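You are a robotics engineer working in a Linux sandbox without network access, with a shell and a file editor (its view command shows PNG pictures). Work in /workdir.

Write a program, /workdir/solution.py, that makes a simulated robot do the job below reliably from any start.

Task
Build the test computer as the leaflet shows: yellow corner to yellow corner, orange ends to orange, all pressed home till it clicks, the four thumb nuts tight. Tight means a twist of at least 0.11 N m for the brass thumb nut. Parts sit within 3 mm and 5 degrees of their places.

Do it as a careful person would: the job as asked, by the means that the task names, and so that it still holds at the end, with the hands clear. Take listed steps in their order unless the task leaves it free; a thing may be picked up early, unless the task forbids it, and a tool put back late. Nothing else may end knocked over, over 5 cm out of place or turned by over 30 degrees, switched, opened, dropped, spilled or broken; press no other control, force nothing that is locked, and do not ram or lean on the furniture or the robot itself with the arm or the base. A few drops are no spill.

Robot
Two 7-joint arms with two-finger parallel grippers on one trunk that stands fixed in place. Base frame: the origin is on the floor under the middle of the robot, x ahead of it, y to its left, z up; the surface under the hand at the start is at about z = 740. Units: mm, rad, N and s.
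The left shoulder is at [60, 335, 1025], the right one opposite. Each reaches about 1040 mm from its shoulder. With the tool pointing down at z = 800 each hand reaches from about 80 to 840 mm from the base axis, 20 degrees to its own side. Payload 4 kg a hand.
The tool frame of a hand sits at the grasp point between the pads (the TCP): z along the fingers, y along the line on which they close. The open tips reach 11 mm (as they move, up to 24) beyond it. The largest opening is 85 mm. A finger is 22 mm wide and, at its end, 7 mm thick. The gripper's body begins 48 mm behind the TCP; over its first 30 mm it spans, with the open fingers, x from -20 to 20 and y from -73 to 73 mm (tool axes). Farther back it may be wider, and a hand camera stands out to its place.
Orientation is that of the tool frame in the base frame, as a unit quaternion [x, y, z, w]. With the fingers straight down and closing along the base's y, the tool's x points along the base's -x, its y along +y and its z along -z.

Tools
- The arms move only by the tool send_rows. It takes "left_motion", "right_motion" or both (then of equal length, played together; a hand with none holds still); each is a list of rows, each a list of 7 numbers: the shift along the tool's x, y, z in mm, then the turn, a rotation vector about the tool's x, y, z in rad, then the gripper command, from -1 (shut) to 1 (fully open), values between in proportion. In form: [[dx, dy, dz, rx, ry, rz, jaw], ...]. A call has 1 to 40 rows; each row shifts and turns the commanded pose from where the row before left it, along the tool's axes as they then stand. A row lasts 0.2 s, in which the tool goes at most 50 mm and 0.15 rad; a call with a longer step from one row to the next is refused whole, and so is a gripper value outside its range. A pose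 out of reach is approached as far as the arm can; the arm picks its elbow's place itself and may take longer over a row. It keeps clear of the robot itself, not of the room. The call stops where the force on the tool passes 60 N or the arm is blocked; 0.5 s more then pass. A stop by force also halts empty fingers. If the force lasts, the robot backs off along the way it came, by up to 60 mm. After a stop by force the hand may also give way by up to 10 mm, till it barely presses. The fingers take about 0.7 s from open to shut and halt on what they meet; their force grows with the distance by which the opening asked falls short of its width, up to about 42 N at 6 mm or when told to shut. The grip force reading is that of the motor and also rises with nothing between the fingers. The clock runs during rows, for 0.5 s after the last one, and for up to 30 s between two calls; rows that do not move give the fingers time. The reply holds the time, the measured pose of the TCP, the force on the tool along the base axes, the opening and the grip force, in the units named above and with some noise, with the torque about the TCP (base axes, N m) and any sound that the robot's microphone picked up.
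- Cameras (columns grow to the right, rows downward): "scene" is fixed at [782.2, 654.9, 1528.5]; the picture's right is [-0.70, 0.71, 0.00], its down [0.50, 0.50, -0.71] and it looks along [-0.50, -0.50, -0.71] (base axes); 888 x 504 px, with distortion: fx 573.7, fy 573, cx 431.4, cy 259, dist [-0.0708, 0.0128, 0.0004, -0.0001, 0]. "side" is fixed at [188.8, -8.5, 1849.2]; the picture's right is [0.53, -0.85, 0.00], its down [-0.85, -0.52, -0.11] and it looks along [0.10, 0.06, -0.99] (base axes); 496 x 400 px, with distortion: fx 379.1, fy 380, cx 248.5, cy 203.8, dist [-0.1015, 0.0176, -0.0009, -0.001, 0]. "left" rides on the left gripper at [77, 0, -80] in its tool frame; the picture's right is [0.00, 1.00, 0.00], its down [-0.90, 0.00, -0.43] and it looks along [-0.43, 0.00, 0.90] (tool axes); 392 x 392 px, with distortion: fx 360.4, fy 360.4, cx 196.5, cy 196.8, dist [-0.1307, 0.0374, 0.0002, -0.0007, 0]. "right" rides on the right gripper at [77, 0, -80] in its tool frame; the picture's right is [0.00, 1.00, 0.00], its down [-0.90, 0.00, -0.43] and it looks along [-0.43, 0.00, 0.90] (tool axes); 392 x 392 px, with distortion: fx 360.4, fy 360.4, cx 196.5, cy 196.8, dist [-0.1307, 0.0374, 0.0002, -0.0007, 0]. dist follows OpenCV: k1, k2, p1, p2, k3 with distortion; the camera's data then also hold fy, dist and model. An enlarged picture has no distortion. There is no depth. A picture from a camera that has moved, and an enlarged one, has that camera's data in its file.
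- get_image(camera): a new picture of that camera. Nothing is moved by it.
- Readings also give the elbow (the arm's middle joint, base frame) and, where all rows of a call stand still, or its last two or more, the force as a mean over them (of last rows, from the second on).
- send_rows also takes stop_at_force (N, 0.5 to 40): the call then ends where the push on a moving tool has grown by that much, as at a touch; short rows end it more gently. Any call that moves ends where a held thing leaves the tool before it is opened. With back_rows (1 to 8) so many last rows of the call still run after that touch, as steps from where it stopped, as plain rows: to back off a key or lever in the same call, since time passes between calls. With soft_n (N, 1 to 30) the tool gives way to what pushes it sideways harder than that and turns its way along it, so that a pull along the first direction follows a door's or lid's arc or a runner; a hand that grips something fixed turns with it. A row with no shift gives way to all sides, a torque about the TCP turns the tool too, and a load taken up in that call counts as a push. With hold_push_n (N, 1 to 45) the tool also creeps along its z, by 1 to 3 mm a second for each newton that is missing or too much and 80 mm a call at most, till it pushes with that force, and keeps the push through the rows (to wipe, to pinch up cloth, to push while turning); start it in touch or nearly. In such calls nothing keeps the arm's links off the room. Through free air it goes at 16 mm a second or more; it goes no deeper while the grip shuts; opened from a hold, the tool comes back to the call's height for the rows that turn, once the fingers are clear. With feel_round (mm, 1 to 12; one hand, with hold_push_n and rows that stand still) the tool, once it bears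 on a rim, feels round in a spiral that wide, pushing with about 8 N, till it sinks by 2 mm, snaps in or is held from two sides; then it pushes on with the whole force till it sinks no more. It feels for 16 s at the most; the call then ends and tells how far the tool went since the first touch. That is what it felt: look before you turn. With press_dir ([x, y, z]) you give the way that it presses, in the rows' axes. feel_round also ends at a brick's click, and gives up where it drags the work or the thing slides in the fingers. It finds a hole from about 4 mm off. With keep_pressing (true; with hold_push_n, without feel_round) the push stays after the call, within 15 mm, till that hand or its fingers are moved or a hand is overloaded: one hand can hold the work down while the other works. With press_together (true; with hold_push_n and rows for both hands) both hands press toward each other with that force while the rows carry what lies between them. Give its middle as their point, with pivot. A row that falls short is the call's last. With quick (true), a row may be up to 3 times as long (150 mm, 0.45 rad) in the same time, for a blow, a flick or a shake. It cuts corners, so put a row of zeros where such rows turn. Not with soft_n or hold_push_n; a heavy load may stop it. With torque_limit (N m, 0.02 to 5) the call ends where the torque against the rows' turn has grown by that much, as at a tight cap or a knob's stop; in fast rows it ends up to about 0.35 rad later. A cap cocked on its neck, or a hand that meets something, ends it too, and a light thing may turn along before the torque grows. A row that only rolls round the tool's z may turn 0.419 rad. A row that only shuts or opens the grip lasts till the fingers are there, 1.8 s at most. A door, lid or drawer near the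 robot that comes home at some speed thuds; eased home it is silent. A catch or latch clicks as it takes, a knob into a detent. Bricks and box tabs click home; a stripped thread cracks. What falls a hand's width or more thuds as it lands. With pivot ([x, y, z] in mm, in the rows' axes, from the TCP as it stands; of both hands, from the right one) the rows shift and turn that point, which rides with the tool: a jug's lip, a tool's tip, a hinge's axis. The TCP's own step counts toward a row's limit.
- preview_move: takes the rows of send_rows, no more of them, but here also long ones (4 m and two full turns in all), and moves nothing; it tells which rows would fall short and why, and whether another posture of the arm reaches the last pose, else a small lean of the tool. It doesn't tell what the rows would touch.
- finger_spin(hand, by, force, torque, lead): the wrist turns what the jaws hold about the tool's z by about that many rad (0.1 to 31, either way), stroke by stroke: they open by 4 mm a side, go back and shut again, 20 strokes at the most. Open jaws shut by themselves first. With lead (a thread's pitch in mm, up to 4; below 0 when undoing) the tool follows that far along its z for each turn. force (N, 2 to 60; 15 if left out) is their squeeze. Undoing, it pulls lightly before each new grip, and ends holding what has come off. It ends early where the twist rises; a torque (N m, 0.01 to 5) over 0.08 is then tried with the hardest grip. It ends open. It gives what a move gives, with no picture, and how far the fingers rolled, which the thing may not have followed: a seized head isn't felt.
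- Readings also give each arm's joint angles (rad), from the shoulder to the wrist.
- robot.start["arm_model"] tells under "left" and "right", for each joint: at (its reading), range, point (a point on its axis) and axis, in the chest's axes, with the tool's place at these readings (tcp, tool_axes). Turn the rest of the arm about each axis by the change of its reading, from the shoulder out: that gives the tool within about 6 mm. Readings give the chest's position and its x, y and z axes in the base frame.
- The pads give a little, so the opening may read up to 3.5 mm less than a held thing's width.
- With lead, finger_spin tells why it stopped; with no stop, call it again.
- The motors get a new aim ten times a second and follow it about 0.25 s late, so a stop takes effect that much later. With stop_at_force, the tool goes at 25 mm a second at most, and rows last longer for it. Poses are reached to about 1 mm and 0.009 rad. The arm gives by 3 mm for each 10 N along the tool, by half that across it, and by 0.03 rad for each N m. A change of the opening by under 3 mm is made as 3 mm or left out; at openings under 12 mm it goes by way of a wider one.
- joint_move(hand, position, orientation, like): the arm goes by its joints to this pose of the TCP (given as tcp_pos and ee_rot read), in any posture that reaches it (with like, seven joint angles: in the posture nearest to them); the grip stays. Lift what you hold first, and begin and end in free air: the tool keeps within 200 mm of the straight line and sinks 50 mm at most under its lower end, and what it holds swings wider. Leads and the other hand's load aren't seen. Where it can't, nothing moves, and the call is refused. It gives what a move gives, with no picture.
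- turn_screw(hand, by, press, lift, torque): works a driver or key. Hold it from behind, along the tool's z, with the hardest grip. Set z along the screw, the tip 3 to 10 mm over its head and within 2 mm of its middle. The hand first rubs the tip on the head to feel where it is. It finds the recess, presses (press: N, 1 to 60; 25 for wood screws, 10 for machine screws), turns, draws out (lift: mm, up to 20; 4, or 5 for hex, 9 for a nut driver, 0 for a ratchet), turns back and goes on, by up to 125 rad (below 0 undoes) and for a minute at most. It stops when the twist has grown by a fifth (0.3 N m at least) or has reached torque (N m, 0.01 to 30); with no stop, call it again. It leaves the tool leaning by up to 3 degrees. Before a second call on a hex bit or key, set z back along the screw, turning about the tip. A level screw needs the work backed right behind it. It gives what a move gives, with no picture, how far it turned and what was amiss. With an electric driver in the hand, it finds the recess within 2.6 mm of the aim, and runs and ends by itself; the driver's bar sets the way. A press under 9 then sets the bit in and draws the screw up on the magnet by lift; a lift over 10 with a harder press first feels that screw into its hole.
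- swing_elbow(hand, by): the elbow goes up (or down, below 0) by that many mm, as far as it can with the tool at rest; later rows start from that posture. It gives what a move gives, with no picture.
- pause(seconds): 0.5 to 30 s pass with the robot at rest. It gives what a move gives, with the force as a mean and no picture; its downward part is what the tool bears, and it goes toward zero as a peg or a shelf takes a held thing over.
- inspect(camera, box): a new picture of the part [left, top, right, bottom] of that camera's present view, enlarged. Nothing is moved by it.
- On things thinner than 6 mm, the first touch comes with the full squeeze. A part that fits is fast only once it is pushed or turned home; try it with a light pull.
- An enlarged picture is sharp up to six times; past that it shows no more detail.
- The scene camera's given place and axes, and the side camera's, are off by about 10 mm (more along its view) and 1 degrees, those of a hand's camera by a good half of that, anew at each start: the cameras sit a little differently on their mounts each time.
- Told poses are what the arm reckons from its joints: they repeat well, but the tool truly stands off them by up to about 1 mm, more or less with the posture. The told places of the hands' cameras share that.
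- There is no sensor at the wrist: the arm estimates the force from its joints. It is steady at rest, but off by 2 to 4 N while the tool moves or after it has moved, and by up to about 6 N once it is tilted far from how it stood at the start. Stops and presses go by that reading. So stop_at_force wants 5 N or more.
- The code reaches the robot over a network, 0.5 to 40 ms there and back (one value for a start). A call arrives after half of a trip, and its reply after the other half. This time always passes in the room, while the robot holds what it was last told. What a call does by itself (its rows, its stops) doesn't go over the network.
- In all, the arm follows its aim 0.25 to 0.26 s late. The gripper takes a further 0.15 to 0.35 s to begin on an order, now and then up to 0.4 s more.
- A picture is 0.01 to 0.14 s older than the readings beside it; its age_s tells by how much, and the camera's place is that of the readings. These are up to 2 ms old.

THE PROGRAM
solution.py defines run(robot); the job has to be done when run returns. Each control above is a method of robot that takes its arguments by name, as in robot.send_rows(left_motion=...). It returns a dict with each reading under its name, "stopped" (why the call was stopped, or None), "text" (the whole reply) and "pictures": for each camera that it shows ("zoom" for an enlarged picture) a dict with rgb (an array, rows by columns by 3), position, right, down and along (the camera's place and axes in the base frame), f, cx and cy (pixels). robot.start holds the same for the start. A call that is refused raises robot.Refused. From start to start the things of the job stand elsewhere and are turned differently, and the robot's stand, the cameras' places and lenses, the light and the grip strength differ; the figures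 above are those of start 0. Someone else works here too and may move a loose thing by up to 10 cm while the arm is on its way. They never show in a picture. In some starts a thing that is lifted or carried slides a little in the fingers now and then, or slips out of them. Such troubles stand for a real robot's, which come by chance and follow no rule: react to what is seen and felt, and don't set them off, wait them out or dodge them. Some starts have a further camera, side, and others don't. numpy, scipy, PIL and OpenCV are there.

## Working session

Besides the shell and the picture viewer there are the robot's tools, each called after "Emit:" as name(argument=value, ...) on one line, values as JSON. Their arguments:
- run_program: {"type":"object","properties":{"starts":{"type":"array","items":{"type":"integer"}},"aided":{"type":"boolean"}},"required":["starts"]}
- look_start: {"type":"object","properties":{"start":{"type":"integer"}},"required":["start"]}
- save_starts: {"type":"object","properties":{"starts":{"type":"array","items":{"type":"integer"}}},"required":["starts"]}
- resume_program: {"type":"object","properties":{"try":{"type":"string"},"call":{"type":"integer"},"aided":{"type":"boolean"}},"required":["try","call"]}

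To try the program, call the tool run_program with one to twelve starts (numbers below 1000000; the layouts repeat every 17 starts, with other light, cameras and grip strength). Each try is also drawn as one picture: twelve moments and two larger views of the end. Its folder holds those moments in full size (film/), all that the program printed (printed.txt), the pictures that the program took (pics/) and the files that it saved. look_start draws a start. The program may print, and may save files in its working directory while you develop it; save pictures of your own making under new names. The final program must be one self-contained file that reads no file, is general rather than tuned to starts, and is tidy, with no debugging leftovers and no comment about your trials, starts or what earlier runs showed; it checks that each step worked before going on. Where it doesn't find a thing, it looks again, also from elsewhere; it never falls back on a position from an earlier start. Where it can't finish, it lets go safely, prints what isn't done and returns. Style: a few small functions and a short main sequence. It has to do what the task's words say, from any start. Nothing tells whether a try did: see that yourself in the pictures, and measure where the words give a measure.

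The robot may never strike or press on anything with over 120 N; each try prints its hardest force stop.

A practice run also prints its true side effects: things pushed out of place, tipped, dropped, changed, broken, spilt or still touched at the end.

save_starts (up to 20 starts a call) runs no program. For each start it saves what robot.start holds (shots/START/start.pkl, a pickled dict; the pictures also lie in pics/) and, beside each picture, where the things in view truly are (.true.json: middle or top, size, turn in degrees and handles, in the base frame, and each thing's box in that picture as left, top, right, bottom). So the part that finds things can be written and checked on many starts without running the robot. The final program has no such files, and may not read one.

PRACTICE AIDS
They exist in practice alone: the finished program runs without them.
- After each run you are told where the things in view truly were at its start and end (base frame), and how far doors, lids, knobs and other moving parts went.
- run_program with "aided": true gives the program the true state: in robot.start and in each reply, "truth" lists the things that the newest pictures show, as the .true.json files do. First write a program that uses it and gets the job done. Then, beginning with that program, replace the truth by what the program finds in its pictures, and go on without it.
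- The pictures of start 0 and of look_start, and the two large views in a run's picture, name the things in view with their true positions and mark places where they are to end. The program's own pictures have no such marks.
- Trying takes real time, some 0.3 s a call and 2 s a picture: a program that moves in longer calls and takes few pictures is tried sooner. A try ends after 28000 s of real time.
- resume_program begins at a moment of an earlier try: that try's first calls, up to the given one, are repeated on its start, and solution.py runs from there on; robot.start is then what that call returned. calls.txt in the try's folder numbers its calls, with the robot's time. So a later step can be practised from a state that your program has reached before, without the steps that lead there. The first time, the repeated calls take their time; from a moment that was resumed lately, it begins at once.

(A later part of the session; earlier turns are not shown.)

```bash
cd /workdir; ls w/src; wc -l w/src/*.py solution.py; cmp solution.py w/final_v12.py && echo same; cat w/drop4.py; cat w/build.sh; diff -ru w/src_v12 w/src
```

```text
a_geometry.py
b_models.py
c_vision.py
d_arm.py
e_bench.py
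f_find.py
g_plan.py
h_skills.py
z_main.py
   178 w/src/a_geometry.py
   191 w/src/b_models.py
   239 w/src/c_vision.py
   218 w/src/d_arm.py
   166 w/src/e_bench.py
   260 w/src/f_find.py
   160 w/src/g_plan.py
   298 w/src/h_skills.py
    85 w/src/z_main.py
  1780 solution.py
  3575 total
same
SKIP_TIGHT, ONLY = True, (0, 4, 5, 6, 7, 8, 9, 10, 11, 12)
@wrap('skirt')
def _(f, bench, hand):
    part = hand.part
    if not hasattr(part, 'budget'):
        part.budget = np.random.default_rng(START * 100 + bench.parts.index(part)).uniform(30, 470)
    f(bench, hand)
    note('  skirted', brief(hand.tool() @ hand.held))
@wrap('cross', Hand)
def _(f, hand, poses, stride):
    part = hand.part
    if not part or getattr(part, 'budget', None) is None: return f(hand, poses, stride)
    fine = [P for A, B in zip([hand.tool()] + list(poses), poses) for P in line(A, B, 40)]
    run_ = np.cumsum(np.linalg.norm(np.diff([P[:2, 3] for P in [hand.tool()] + fine], axis=0), axis=1))
    if run_[-1] < part.budget:
        part.budget -= run_[-1]; return f(hand, poses, stride)
    k = max(int(np.searchsorted(run_, part.budget)), 1); part.budget = None
    f(hand, fine[:k], 48)
    part.last, hand.part, hand.opening = fine[min(k + 1, len(fine) - 1)] @ hand.held, None, min(hand.move.grip.width + 14, 85)
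    hand.follow(fine[k:k + 2], rest=5)
    note('  DEV DROP', part.name, brief(part.last), k, 'of', len(fine))
    raise Trouble('dev drop')
#!/bin/bash
# build.sh [flags as python] -> solution.py = src + dev (+ flags);  build.sh final -> src only
cd /workdir
if [ "$1" = final ]; then cat w/src/*.py > solution.py; else { cat w/src/*.py w/dev.py; for a in "$@"; do if [ -f "$a" ]; then cat "$a"; else echo "$a"; fi; done; } > solution.py; fi
python3 -m py_compile solution.py
diff -ru w/src_v12/a_geometry.py w/src/a_geometry.py
--- w/src_v12/a_geometry.py	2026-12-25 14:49:52.493572698 +0000
+++ w/src/a_geometry.py	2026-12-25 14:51:21.923438763 +0000
@@ -1,3 +1,4 @@
+"""Build the test computer: find each part by fitting its shape to the hand cameras' pictures, seat it and make it fast."""
 import collections
 import contextlib
 import functools
diff -ru w/src_v12/b_models.py w/src/b_models.py
--- w/src_v12/b_models.py	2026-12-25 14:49:52.494353409 +0000
+++ w/src/b_models.py	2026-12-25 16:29:46.819145281 +0000
@@ -32,6 +32,7 @@
 # ---------------------------------------------------------------- the bench, in the frame of the seated board
 
 TABLE, MAT, TABLE_EDGE = -38.2, -27.2, -200
+LANE = -88  # the line along the mat that runs between the table's edge and the tall loose parts
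 STUDS = [(52, -96), (86, 96), (-86, 96), (-86, -68)]
 POST = (81.1, -116.1)
 PLATE = Solid([box((-107.6, 127.6), (-146.6, 122.6), (-21.6, -13.6)), rod(*POST, 10.6, (-13.6, 79.3)), rod(*POST, 3.7, (79.3, 87.5)),
@@ -47,7 +48,7 @@
 KIT = Solid(PLATE.pieces[1:], PLATE.drawn[len(PLATE.pieces):], 4, pink=HOLDERS.pieces, teal=FLOORING.pieces[1:], pale=PLATE.pieces[:1])
 FURNITURE = Solid([box((-140, 300), (-730, -488), (TABLE, 17)), box((-140, 300), (-730, -515), (TABLE, 30)), box((-170, 330), (425, 750), (TABLE, 50)),
                    box((-200, 900), (-900, -735), (TABLE, 900)), box((-600, -208), 2000, (-100, -10))])
-LEAFLET = Solid([box((0, 297), 420, (-1, 0))], [], 3)
+LEAFLET = Solid([box((0, 297), 416, (-1, 0))], [], 3)
 LEAFLET_STAND, LEAFLET_STRIP = (Solid([box((0, 330), width, (-100, 4))]) for width in (432, 720))
 UNSEEN = Solid([box((200, 1200), 3000, (700, 900))])
 TRUNK = Solid([rod(60, 335, 110, (700, 1080)), rod(60, -335, 110, (700, 1080)), rod(0, 0, 90, (700, 1700))])
diff -ru w/src_v12/f_find.py w/src/f_find.py
--- w/src_v12/f_find.py	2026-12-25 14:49:52.493520908 +0000
+++ w/src/f_find.py	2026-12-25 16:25:29.687212476 +0000
@@ -107,13 +107,16 @@
 
 def find_leaflet(bench):
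     """Narrow the strip behind the mat, which the hands keep out of, down to where the leaflet stands."""
-    views = [view for y in (-190, 190) for view in survey(bench, carry(bench.frame, (200, y, TABLE)), 200, 1, LEAFLET_STRIP)]
-    guesses = [bench.frame @ shift(235, y, TABLE) @ turn("z", a) @ turn("y", -slope)
-               for y in range(-150, 151, 30) for a in range(-10, 11, 2) for slope in range(40, 71, 5)]
-    if len(views) == 2:
-        T, score = fit(LEAFLET, search(LEAFLET, guesses, views, (40, 16, 0), 4)[0], views, 6, (20, 20, 3, 1, 5, 5), 0.5, 20)
+    guesses = [bench.frame @ shift(x, y, TABLE) @ turn("z", a) @ turn("y", -60)
+               for x in (205, 235, 265) for y in range(-150, 151, 15) for a in range(-20, 21, 2)]
+    for reach in (190, 130):
+        views = [view for y in (-reach, reach) for view in survey(bench, carry(bench.frame, (200, y, TABLE)), 200, 1, LEAFLET_STRIP)]
+        found = search(LEAFLET, guesses, views, (15, 9, 0), 3, 40) if len(views) == 2 else []
+        fits = [fit(LEAFLET, guess, views, 4, (20, 20, 1, 0.3, 0.5, 5), 0.5, 16) for guess in found]
+        T, score = max(fits, key=lambda found: found[1], default=(None, 0))
         if score > CLEAR:
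             bench.leaflet = LEAFLET_STAND, inv(bench.frame) @ T @ turn("y", -6)
+            return
 
 
 def confirm(bench, part):
diff -ru w/src_v12/g_plan.py w/src/g_plan.py
--- w/src_v12/g_plan.py	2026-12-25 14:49:52.493536898 +0000
+++ w/src/g_plan.py	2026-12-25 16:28:51.373515673 +0000
@@ -115,11 +115,13 @@
 
     def by_trial(self, start):
         """Lay the part down more upright or more in the open; the fingers may turn it as they close."""
-        middle = shift(*carry(start, self.part.solid.middle))
+        middle, own = shift(*carry(start, self.part.solid.middle)), self.part.solid.at(SAME)
         for degrees in (0, -15, 15, -30, 30):
             skew = inv(start) @ middle @ turn("z", degrees) @ inv(middle) @ start
             for move in self.lay_downs(start @ skew):
-                yield Way(move.cost + 60 + abs(degrees) - 10 * move.goal[2, 2], [move._replace(place=skew @ move.place, goal=move.goal @ inv(skew))], False)
+                if not degrees or gaps(fingers(move.opening, move.opening).at(skew @ move.place), own)[0] > -1:
+                    cost = move.cost + 60 + abs(degrees) - 10 * move.goal[2, 2]
+                    yield Way(cost, [move._replace(place=skew @ move.place, goal=move.goal @ inv(skew))], False)
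 
     def shove(self, pieces, way):
         """A hand and a pose from which its closed fingertips can push the part's pieces along the way; or None."""
diff -ru w/src_v12/h_skills.py w/src/h_skills.py
--- w/src_v12/h_skills.py	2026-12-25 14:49:52.493369098 +0000
+++ w/src/h_skills.py	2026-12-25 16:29:46.815321151 +0000
@@ -59,10 +59,17 @@
         part.seated = bool(part.presses) and bench.in_place(part, part.last)
         raise Trouble(f"the {part.name} is fast")
     hand.follow([shift(z=part.travel + 40) @ T], stride=24)
-    if (inward := TABLE_EDGE + 120 - (inv(bench.frame) @ T)[0, 3]) > 10:
+    if (inward := LANE - (inv(bench.frame) @ T)[0, 3]) > 6:
         pass_to(bench, hand, shift(x=inward) @ hand.tool())
 
 
+def skirt(bench, hand):
+    """Carry the held part low round the cooler and the fan, so that it is never over the narrow gaps beside them."""
+    x, y, _ = (inv(bench.frame) @ hand.tool() @ hand.held)[:3, 3]
+    for step in [shift(x=LANE - x)] + 3 * [shift(y=(-140 - y) / 3)] if y < -260 else ():
+        pass_to(bench, hand, step @ hand.tool())
+
+
 def hand_over(bench, first, second):
     giver, part = first.hand, first.hand.part
     travel(bench, giver, first.goal @ inv(giver.held))
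diff -ru w/src_v12/z_main.py w/src/z_main.py
--- w/src_v12/z_main.py	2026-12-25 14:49:52.494264259 +0000
+++ w/src/z_main.py	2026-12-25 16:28:51.374477984 +0000
@@ -34,6 +34,8 @@
     clicks = bench.link.clicks
     if anew or not bench.in_place(part, part.pose):
         hand = fetch(bench, part)
+        if part.solid is MEMORY:
+            skirt(bench, hand)
         clicks = bench.link.clicks
         place(bench, hand)
     if part.solid is NUT:
```

```bash
cd /workdir; w/build.sh 'WALL=18' w/drop4.py; tail -30 solution.py | head -12; cat w/dev.py | head -120
```

```text
    f(bench, part)
@wrap('run')
def _(f, robot):
    try: f(robot)
    except SystemExit: pass
    except Exception: note(traceback.format_exc()); print('CRASH', traceback.format_exc()[-300:])
    note('END MB', resource.getrusage(0).ru_maxrss // 1000)
WALL=18
SKIP_TIGHT, ONLY = True, (0, 4, 5, 6, 7, 8, 9, 10, 11, 12)
@wrap('skirt')
def _(f, bench, hand):
    part = hand.part


import pickle, time, os, sys, glob, traceback, resource
SKIP_TIGHT, STOP_AT, ONLY, CHECKPOINTS, DROPS, WALL, BEGUN = False, 99, None, True, (), 100, time.time()
FORCE_DRAG = 0
LOG, RAW, META = open('log.txt', 'w'), open('raw.txt', 'w'), open('meta.pkl', 'wb')
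DEG = np.array([1, 1, 1, 57.2958, 57.2958, 57.2958])
CALLS, CLOCK, STATE = [0], [0.0], {}
def note(*a):
    with np.printoptions(precision=1, suppress=True, linewidth=220):
        print('[%d %.0f c%.0f]' % (CALLS[0], CLOCK[0], time.process_time()), *[round(float(x), 2) if isinstance(x, (float, np.floating)) else x for x in a], file=LOG, flush=True)
def dv(T): return untwist(T) * DEG
def record(**k): pickle.dump(k, META); META.flush()
START = int(os.getcwd().split('start')[-1].split('_')[0]) if 'start' in os.getcwd() else 0
class Spy:
    def __init__(self, robot, start=None):
        self._r, self.start, self.Refused = robot, start or robot.start, robot.Refused
    def __getattr__(self, name):
        f = getattr(self._r, name)
        def call(**k):
            CALLS[0] += 1
            r = f(**k)
            CLOCK[0] = r.get('time_s', CLOCK[0])
            if name not in ('inspect', 'get_image'):
                side = k.get('hand') or ('left' if 'left_motion' in k else 'right')
                opts = {a: b for a, b in k.items() if 'motion' not in a}
                rows = k.get(side + '_motion', ())
                extra = [l for l in r['text'].split('\n') if l.strip() and not l.startswith(('left_', 'right_', 'time_s', 'chest'))]
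                print('[%d %.1f]' % (CALLS[0], CLOCK[0]), name, side[0], len(rows), opts or '', r[side + '_tcp_pos'], 'F', r[side + '_ft_force'], 'M', r[side + '_torque'], 'w', r[side + '_width'], r[side + '_grip_force'], 'q', r[side + '_joint angles'], *extra, file=RAW, flush=True)
                if r.get('heard'): note('    heard', r['heard'])
                if name == 'finger_spin': note('    spin', r['stopped'], *[e[:300] for e in extra])
                if r['stopped'] and 'stop_at_force' not in k and name != 'finger_spin': note('    STOPPED', name, r['stopped'])
            return r
        return call
def checkpoint(bench, label=''):
    if not CHECKPOINTS: return
    st = dict(label=label, start=bench.link.robot.start, frame=bench.frame, leaflet=(sname(bench.leaflet[0]), bench.leaflet[1]), active=bench.active and bench.active.side,
              parts=[{k: v for k, v in vars(p).items() if k in ('pose', 'seated', 'last')} for p in bench.parts],
              hands=[dict(mount=h.mount, opening=h.opening, white=h.white) for h in bench.hands])
    st['start'] = {k: ({c: {a: (b if a != 'rgb' else np.broadcast_to(np.uint8([[[100, 100, 100]]]), b.shape[:2] + (3,))[:, :, :]) for a, b in p.items()} for c, p in v.items() if c != 'x'} if k == 'pictures' else v) for k, v in st['start'].items()}
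    bench.link.act('pause', seconds=0.5)
    st['calls'], st['time'] = CALLS[0], bench.link.readings['time_s']
    import gzip; pickle.dump(st, gzip.open('state_%d_%.2f.pkl' % (CALLS[0], st['time']), 'wb'))
    note('CHECKPOINT', label, 'call', CALLS[0], 'MB', resource.getrusage(0).ru_maxrss // 1000)
_Bench = Bench
def Bench(robot):
    import gzip
    t = robot.start['time_s']
    STATE['resumed'] = t >= 1
    if t < 1:
        STATE['bench'] = _Bench(Spy(robot)); return STATE['bench']
    found = sorted(glob.glob('/workdir/runs/*_start%d/state_*.pkl' % START) + glob.glob('/workdir/runs/*_start%d_*/state_*.pkl' % START), key=lambda f: (round(abs(float(f.split('_')[-1][:-4]) - t), 1), -os.path.getmtime(f)))
    st = pickle.load(gzip.open(found[0], 'rb'))
    note('resumed', found[0], t)
    bench = STATE['bench'] = _Bench(Spy(robot, st['start']))
    bench.link.readings, bench.frame, CALLS[0] = robot.start, st['frame'], st['calls']
    for p, d in zip(bench.parts, st['parts']): vars(p).update(d)
    for h, d in zip(bench.hands, st['hands']): vars(h).update(d)
    bench.leaflet = globals()[st['leaflet'][0]], st['leaflet'][1]
    bench.active = next((h for h in bench.hands if h.side == st['active']), None)
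    return bench
def sname(solid): return next((k for k, v in globals().items() if v is solid and k.isupper()), '?')
def kit(T):
    f = STATE['bench'].frame
    return T if f is None else inv(f) @ T
def brief(T): return '%s tilt %.0f' % (np.round(kit(T)[:3, 3], 1), np.degrees(np.arccos(np.clip(T[2, 2], -1, 1))))
def wrap(name, owner=None):
    def deco(g):
        f = getattr(owner, name) if owner else globals()[name]
        h = lambda *a, **k: g(f, *a, **k)
        setattr(owner, name, h) if owner else globals().__setitem__(name, h)
    return deco
def caller(n=3):
    return sys._getframe(n).f_code.co_name
@wrap('look', Hand)
def _(f, hand, point, radius, screens=()):
    v = f(hand, point, radius, screens); v.call = CALLS[0]; STATE['view'] = v
    record(view=v.call, pose=v.pose, tool=v.tool, white=hand.white, side=hand.side, screens=[(s.pieces, T) for s, T in screens], point=point, radius=radius, width=float(hand.read('width')))
    return v
def draw(label, solid, T, views, score=0, **more):
    record(label='%d_%s' % (CALLS[0], label), solid=sname(solid), T=T, views=[getattr(v, 'call', None) for v in views], score=score, **more)
@wrap('__init__', Trouble)
def _(f, self, *a):
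    f(self, *a); note('  TROUBLE', caller(), *a)
@wrap('refit')
def _(f, bench, hand, solid, T, loose, reach=1.5, without=(), axes=SAME, focus=None):
    P, sc = f(bench, hand, solid, T, loose, reach, without, axes, focus)
    m = carry(P, solid.middle) - carry(T, solid.middle)
    note('  refit', caller(), sname(solid), 'moved', m @ axes[:3, :3], dv(P @ inv(T))[3:] @ axes[:3, :3], 'score', sc)
    draw(caller() + '_' + sname(solid), solid, P, [STATE['view']], sc, T0=T)
    return P, sc
@wrap('survey')
def _(f, *a, **k):
    STATE['views'] = v = f(*a, **k)
    if len(v) < a[3]: note('  survey', caller(), 'got', len(v), 'of', a[3])
    return v
@wrap('fit_mount')
def _(f, hand):
    M, sc = f(hand); note('mount', hand.side, dv(inv(MOUNT) @ M), sc); return M, sc
@wrap('calibrate')
def _(f, hand):
    if not STATE['resumed']: f(hand)
@wrap('find_kit')
def _(f, bench):
    if not STATE['resumed']:
        f(bench); note('kit', dv(bench.frame)); draw('kit', PLATE, bench.frame, STATE['views'])
@wrap('find_leaflet')
def _(f, bench):
    if not STATE['resumed']:
        f(bench); T = bench.leaflet[1]; note('leaflet', sname(bench.leaflet[0]), T[:3, 3], Rotation.from_matrix(T[:3, :3]).as_euler('ZYX', True), STATE['fits'][-1][1])
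@wrap('take_stock')
def _(f, bench):
    if not STATE['resumed']:
        f(bench); note('STOCK', [p.name for p in bench.parts if p.pose is None])
        record(stock=[p.pose for p in bench.parts], frame=bench.frame, leaflet=(sname(bench.leaflet[0]), bench.leaflet[1]))
@wrap('fit')
def _(f, solid, T, views, *a, **k):
    r = f(solid, T, views, *a, **k); STATE.setdefault('fits', []).append(r); STATE['fits'] = STATE['fits'][-5:]; STATE['fitviews'] = views
    if caller(2) == 'watch': STATE['watch'].append('%s %.2f' % (sname(solid), r[1]))
    return r
```

```bash
cd /workdir; cat w/src/h_skills.py w/src/z_main.py
```

```text
# ---------------------------------------------------------------- taking hold and letting go

RESTING, FIXED, UPRIGHT = (5, 5, 0.05, 1, 1, 5), (1, 1, 0.1, 0.1, 0.1, 0.2), (2, 2, 0.05, 0.1, 0.1, 0.1)


def approach(bench, hand, T, opening):
    hand.set_jaws(min(opening, hand.opening))
    travel(bench, hand, T)
    hand.set_jaws(opening)


def withdraw(hand, opening):
    """Open the fingers and back off along them; a held part stays where it is."""
    part, tool, hand.part = hand.part, hand.tool(), None
    if part:
        part.pose = tool @ hand.held
    hand.set_jaws(opening)
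    hand.follow([tool @ shift(z=-12)], stride=6, rest=0)
    hand.follow([tool @ shift(z=-50)], stride=20, rest=2)


def levelled(solid, T):
    """The pose T with those of its axes made level that nearly are."""
    middle, slopes = shift(*carry(T, solid.middle)), T[2, :3] * (np.abs(T[2, :3]) < 0.026)
    return middle @ twist((0, 0, 0, *np.cross((0, 0, 1), T[:3, :3] @ slopes))) @ inv(middle) @ T


def grasp(bench, part, move):
    """Close the hand on the part after a last look at it."""
    hand, grip = move.hand, move.grip
    part.tire_of(grip)
    approach(bench, hand, part.pose @ move.place @ shift(z=-50), move.opening)
    pose, score = refit(bench, hand, part.solid, part.pose, RESTING, 5, [part], hand.tool() if bench.other(hand).part else SAME)
    if score < SEEN:
        raise Trouble(f"the {part.name} is not where it was")
    T = (levelled(part.solid, pose) if part.large else pose) @ move.place
    bite = 1.0 * (part.solid is PROCESSOR)  # the rounded fingertips ride over a rim that they barely meet
    for side in (0, 0.7, -0.7):
        hand.settle(T @ shift(y=side, z=-36))
        blocked = any(hand.feel(T @ shift(y=side, z=bite), 9, stride) for stride in (3, 1.2)) and apart(hand.tool(), T)[0] > 2
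        if not blocked:
            hand.set_jaws(0)
            break
    if blocked or not -4 < hand.read("width") - grip.width < 3 + 0.04 * grip.width:
        withdraw(hand, move.opening)
        raise Trouble(f"the fingers missed the {part.name}")
    hand.part, hand.move, hand.held = part, move, inv(move.place)
    hand.held[[0, 2], 3] += (inv(hand.tool()) @ T)[[0, 2], 3]


def take(bench, part, move):
    grasp(bench, part, move)
    part.lose()
    hand, T = move.hand, move.hand.tool()
    if not hand.comes_free() or hand.feel(shift(z=part.travel + 8) @ T, 25, 3):
        withdraw(hand, move.opening)
        part.seated = bool(part.presses) and bench.in_place(part, part.last)
        raise Trouble(f"the {part.name} is fast")
    hand.follow([shift(z=part.travel + 40) @ T], stride=24)
    if (inward := LANE - (inv(bench.frame) @ T)[0, 3]) > 6:
        pass_to(bench, hand, shift(x=inward) @ hand.tool())


def skirt(bench, hand):
    """Carry the held part low round the cooler and the fan, so that it is never over the narrow gaps beside them."""
    x, y, _ = (inv(bench.frame) @ hand.tool() @ hand.held)[:3, 3]
    for step in [shift(x=LANE - x)] + 3 * [shift(y=(-140 - y) / 3)] if y < -260 else ():
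        pass_to(bench, hand, step @ hand.tool())


def hand_over(bench, first, second):
    giver, part = first.hand, first.hand.part
    travel(bench, giver, first.goal @ inv(giver.held))
    giver.follow([])
    check_hold(bench, giver, True)
    part.pose = giver.tool() @ giver.held
    try:
        grasp(bench, part, second)
        withdraw(giver, first.release)
    finally:
        part.pose = None


def set_down(bench, hand, pose, opening):
    part, T = hand.part, pose @ inv(hand.held)
    travel(bench, hand, shift(z=25) @ T)
    hand.feel(shift(z=-2) @ T, 7, 2)
    withdraw(hand, opening)
    part.lose()


def nudge(bench, part, move):
    hand, T = move.hand, part.pose @ move.place
    part.pushes.append(unit((move.goal - part.pose)[:3, 3]))
    approach(bench, hand, shift(z=30) @ T, 0)
    hand.settle(shift(z=20) @ T)
    if not hand.feel(T, 7, 2):
        hand.feel(move.goal @ move.place, 12, 3)
        part.pose = move.goal
    hand.follow([shift(z=40) @ hand.tool()], stride=10)
    part.lose()


def put_away(bench, hand):
    """Lay the held part back where it was taken, else on a free part of the mat, else on whatever is under it."""
    planner = Planner(bench, hand.part)
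    for pose in itertools.chain([shift(z=1) @ hand.part.last], planner.rests(hand.part.last), planner.rests(hand.tool() @ hand.held)):
        T = pose @ inv(hand.held)
        (cost,), (opening,) = access(T, np.zeros((1, 3)), hand.move.grip.width, planner.obstacles)
        if np.isfinite(cost) and posture(hand, T, planner.obstacles) is not None:
            with contextlib.suppress(Trouble):
                set_down(bench, hand, pose, opening)
        if not hand.part:
            return
    with contextlib.suppress(Trouble):
        hand.feel(shift(z=-300) @ hand.tool(), 7, 4)
        withdraw(hand, hand.move.release)


def measure_slip(bench, hand, guess):
    """The held part's pose, however far it has slid or turned between the pads; with the score of that fit."""
    part, tool, grip = hand.part, hand.tool(), hand.move.grip
    solid, was = part.solid, tool @ hand.held
    point, radius, pinch = carry(was, solid.middle), solid.radius + 15, tool @ shift(z=tip_reach(grip.width) - 5)
    views = [bench.look(hand, point, radius, part), *survey(bench, point, radius, 2, part, slants=(70, 55, 85, 40))]
    slips = [pinch @ turn("y", degrees) @ inv(pinch) @ was @ turn("z", roll)
             for degrees in range(-40, 41, 2) for roll in (range(-75, 91, 15) if grip.rolls else [0])]
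    guesses = [guess, *search(solid, slips, views, (10, 0, 14), solid.radius / 50 + 0.4, 6, tool)]
    loose, axes = (5, 0.15, 5, 0.7, 10, 0.7 + 15 * grip.rolls), tool @ turn("y", np.degrees(np.arctan2(*hand.held[[0, 2], 2])))
    fits = [fit(solid, start, views, 1.5, loose, 0.3, 16, axes) for start in guesses]
    T, score = max(fits, key=lambda found: found[1] - apart(found[0], was)[1] / 1500)
    if len(views) == 1 and not part.large:  # one view does not tell how far away a small thing is
        ray = unit(carry(T, solid.middle) - views[0].pose[:3, 3])
        T = shift(*ray * (ray @ (point - carry(T, solid.middle)))) @ T
    return T, score


def check_hold(bench, hand, doubt):
    """Measure how the part sits in the fingers; where that is in doubt, with the other camera as well."""
    part, tool = hand.part, hand.tool()
    solid, was = part.solid, tool @ hand.held
    view = bench.look(hand, carry(was, solid.middle), solid.radius + 5, part)
    (T, score), (unturned, _) = (fit(solid, was, [view], 2, (2, 0.15, 0.05, *loose), rounds=16, axes=tool @ SIGHT_PLACE)
                                 for loose in ((0.7, 2, 0.7), (0.001, 0.001, 0.001)))
    distance, angle = apart(was @ shift(*solid.middle), T @ shift(*solid.middle))
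    if doubt or score < SEEN or distance > 1.5 or angle > (2.3 if part.large else 3.7):
        T, score = measure_slip(bench, hand, T)
    elif part.large:
        T = unturned
    if score > 0.7 * SEEN:
        hand.held = inv(tool) @ T


# ---------------------------------------------------------------- fitting and pressing home

SPOTS = 1.35 * np.array([(0, 0), (1, 0), (0, -1), (-1, 0), (0, 1), (1, -1), (-1, -1), (-1, 1), (1, 1)])


def aim(bench, hand, doubt):
    """Hover over the held part's place and find that place anew; gives the part's pose there."""
    part, goal = hand.part, bench.goal(hand.part, hand.move.goal)
    for rise, unsure in ((70, True), (0, False))[not doubt:]:
        T = shift(z=part.travel + 18) @ goal @ inv(hand.held)
        higher = hand.arm.raised(T, rise)
        travel(bench, hand, T if hand.arm.solve(higher) is None else higher)
        hand.follow([])
        check_hold(bench, hand, unsure)
    if part.solid is NUT:
        T, score = refit(bench, hand, STUD, goal, UPRIGHT, 2.5 + 2 * doubt, [bench.board, PLATE])
        return shift(z=NUT_REST) @ (T if score > RECOGNISED else goal)
    base = next(other for other in bench.parts if other.solid is (COOLER if part.solid is FAN else BOARD))
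    if base is not part:
        T, score = refit(bench, hand, base.solid, base.pose, FIXED, 3 + 2 * doubt, [base], focus=(goal[:3, 3], 80))
        if score > SEEN:
            return T @ inv(base.pose) @ goal
    return goal


def insert(hand, T, firmly):
    """Lower the held part toward T and push on if it gives way; gives its heights over T at the touch and at the end."""
    def offset():
        return hand.tool()[:3, 3] - T[:3, 3]

    part, clicks = hand.part, hand.link.clicks
    hand.feel(shift(z=-8) @ T, 7)
    touch = offset()[2]
    if part.presses:
        hand.push(TRIAL)
        if hand.link.clicks == clicks and (firmly or offset()[2] < max(touch - 0.7, part.travel - 1.5)):
            hand.push(part.force)
    return touch, offset()[2]


def try_spots(hand, T, doubt):
    """Try the spots round T till the held part goes in, or slides in the fingers; tells whether it went in."""
    part, clicks, rim, hover = hand.part, hand.link.clicks, 0, hand.part.travel + 8
    for spot in SPOTS if doubt else SPOTS[:5]:
        hand.settle(shift(*spot, hover) @ T)
        touch, end = insert(hand, shift(*spot) @ T, doubt)
        if (part.presses and hand.link.clicks > clicks) or abs(touch) < 2.2:
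            return True
        if not hand.comes_free():
            hand.push(part.force + 4 if part.presses else 5)
            return True
        rim, hover = max(rim, touch), max(rim, touch, part.travel) + 3.5
        if end < rim - 2:
            break
        hand.rise_to(T[2, 3] + hover)
    hand.rise_to(T[2, 3] + part.travel + 18)
    return False


def place(bench, hand):
    """Bring the held part into its place and let go of it; after a miss it is measured anew."""
    part = hand.part
    for doubt in (part.solid is BEEPER, True, True):
        goal = aim(bench, hand, doubt)
        T = goal @ inv(hand.held)
        if room(hand, T, bench.obstacles(), hand.load(False)) < -2.5:
            raise Trouble(f"the {part.name} has slid too far in the fingers")
        travel(bench, hand, shift(z=part.travel + 14) @ T)
        if try_spots(hand, T, doubt):
            withdraw(hand, hand.move.release)
            part.pose = goal
            return
    raise Trouble(f"the {part.name} does not go into its place")


def press(bench, part):
    """Press the part home with the fingertips, till it clicks."""
    obstacles, clicks = bench.obstacles(part), bench.link.clicks
    poses = [(hand, part.pose @ place, width) for hand in bench.hands for place, width in part.presses]
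    ways = [(effort(hand, q) + (hand is not bench.active), hand, T, width) for hand, T, width in poses
            if clearance(T, obstacles, bare(width, width)) > 1 and (q := posture(hand, T, obstacles)) is not None]
    if not ways:
        raise Trouble(f"no room to press the {part.name}")
    _, hand, T, width = min(ways, key=lambda way: way[0])
    approach(bench, hand, shift(z=25) @ T, width)
    for force in (30, 40):
        if bench.link.clicks == clicks:
            hand.settle(shift(z=7) @ T)
            hand.feel(shift(z=-force / 2) @ T, force)
    hand.follow([shift(z=35) @ T], stride=12)
    if bench.link.clicks == clicks:
        raise Trouble(f"the {part.name} did not click")


def check_seat(bench, part):
    confirm(bench, part)
    if part.pose is None or not bench.in_place(part, part.pose):
        raise Trouble(f"the {part.name} is not in its place")


# ---------------------------------------------------------------- tightening

def free_swing(hand, pose, obstacles):
    """The longest run of upright grips that the hand can roll through clockwise round a nut."""
    poses = [pose @ turn("z", -a) @ shift(z=9.7 + tip_reach(16)) @ DOWN for a in range(0, 360, 8)]
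    free = [clearance(T, obstacles, bare(14, 24)) > 2 and posture(hand, T, obstacles) is not None for T in poses]
    runs = [[T for _, T in run] for ok, run in itertools.groupby(zip(free * 2, poses * 2), key=lambda pair: pair[0]) if ok]
    return max(runs, key=len, default=[])[:30]


def run_down(hand, stroke, total):
    """Roll a nut on in strokes, with a grip so light that it slips once the nut bears."""
    n, rows = int(stroke / 0.41) + 1, []
    for opening, sign in ((13.5, 1), (24, -1)):
        rows += [[0, 0, 0, 0, 0, sign * stroke / n * (i > 0), opening / 42.5 - 1] for i in range(n + 1)]
    strokes, batch = int(total / stroke) + 1, 40 // len(rows)
    for done in range(0, strokes, batch):
        if hand.link.act("send_rows", **{f"{hand.side}_motion": rows * min(batch, strokes - done)})["stopped"]:
            raise Trouble("the hand was stopped while it turned a nut")


def tighten(bench, nut):
    seat = shift(*nut.pose[:2, 3], bench.goals(nut)[0][2, 3])
    hand, swing = max(((hand, free_swing(hand, seat, bench.obstacles(nut))) for hand in bench.hands),
                      key=lambda way: len(way[1]) + 4 * (way[0] is bench.active))
    if len(swing) < 4:
        raise Trouble("no room to turn the nut")
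    approach(bench, hand, shift(z=30) @ swing[0], 24)
    pose, score = refit(bench, hand, NUT, nut.pose, UPRIGHT, 3, [nut])
    if score < SEEN:
        raise Trouble("the nut is not on its stud")
    start, stroke = shift(*(pose - seat)[:2, 3]) @ swing[0], np.radians(8 * (len(swing) - 1))
    for total in (44, 8, 8, 16):
        hand.settle(start)
        run_down(hand, stroke, total)
        hand.settle(start)
        tight = "twist" in str(bench.link.act("finger_spin", hand=hand.side, by=min(stroke, 1.2), force=20, torque=0.16, lead=0.7)["stopped"])
        if tight:
            break
    withdraw(hand, 25)
    if not tight:
        raise Trouble("the nut does not come tight")
    nut.pose = seat


# ---------------------------------------------------------------- the job

def find(bench, part):
    for _ in range(3):
        with contextlib.suppress(Trouble):
            watch(bench)
            locate(bench, [part])
        if part.pose is not None:
            return
    raise Trouble(f"the {part.name} was not found")


def fetch(bench, part):
    """Get the part into a hand, with a grip that suits its place; gives that hand."""
    for _ in range(4):
        moves, ready = Planner(bench, part).plan()
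        if moves[0].grip is None:
            nudge(bench, part, moves[0])
        else:
            take(bench, part, moves[0])
            if len(moves) > 1:
                hand_over(bench, *moves)
            if ready:
                return moves[-1].hand
            set_down(bench, moves[0].hand, moves[0].goal, moves[0].release)
        find(bench, part)
    raise Trouble(f"the {part.name} does not come to lie well")


def mount(bench, part, anew):
    """Bring the part to its place, if it is not there or is to be taken anew, and make it fast."""
    clicks = bench.link.clicks
    if anew or not bench.in_place(part, part.pose):
        hand = fetch(bench, part)
        if part.solid is MEMORY:
            skirt(bench, hand)
        clicks = bench.link.clicks
        place(bench, hand)
    if part.solid is NUT:
        tighten(bench, part)
    elif not part.presses or bench.link.clicks == clicks:
        check_seat(bench, part)
        if part.presses:
            press(bench, part)
    part.seated = True


def build_in(bench, part):
    """Mount a part; after a mishap lay it down, look again and start over."""
    bench.before = overlook(bench)
    for attempt in range(1, 16):
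        find(bench, part)
        try:
            mount(bench, part, anew=attempt % 2)
        except Trouble as trouble:
            print(f"Attempt {attempt}: {trouble}.")
        if part.seated:
            return
        for hand in bench.hands:
            if hand.part:
                put_away(bench, hand)
        part.lose()
        part.troubled = True
        overlook(bench)
    raise Trouble(f"the {part.name} could not be mounted")


def run(robot):
    bench = Bench(robot)
    try:
        for hand in bench.hands:
            calibrate(hand)
        find_kit(bench)
        find_leaflet(bench)
        take_stock(bench)
        for part in bench.parts:
            build_in(bench, part)
        print("The computer is built.")
    except Trouble as trouble:
        print(f"Stopped: {trouble}. Not mounted: {', '.join(part.name for part in bench.parts if not part.seated)}.")
    for hand in bench.hands:
        with contextlib.suppress(Trouble):
            park(bench, hand)
```

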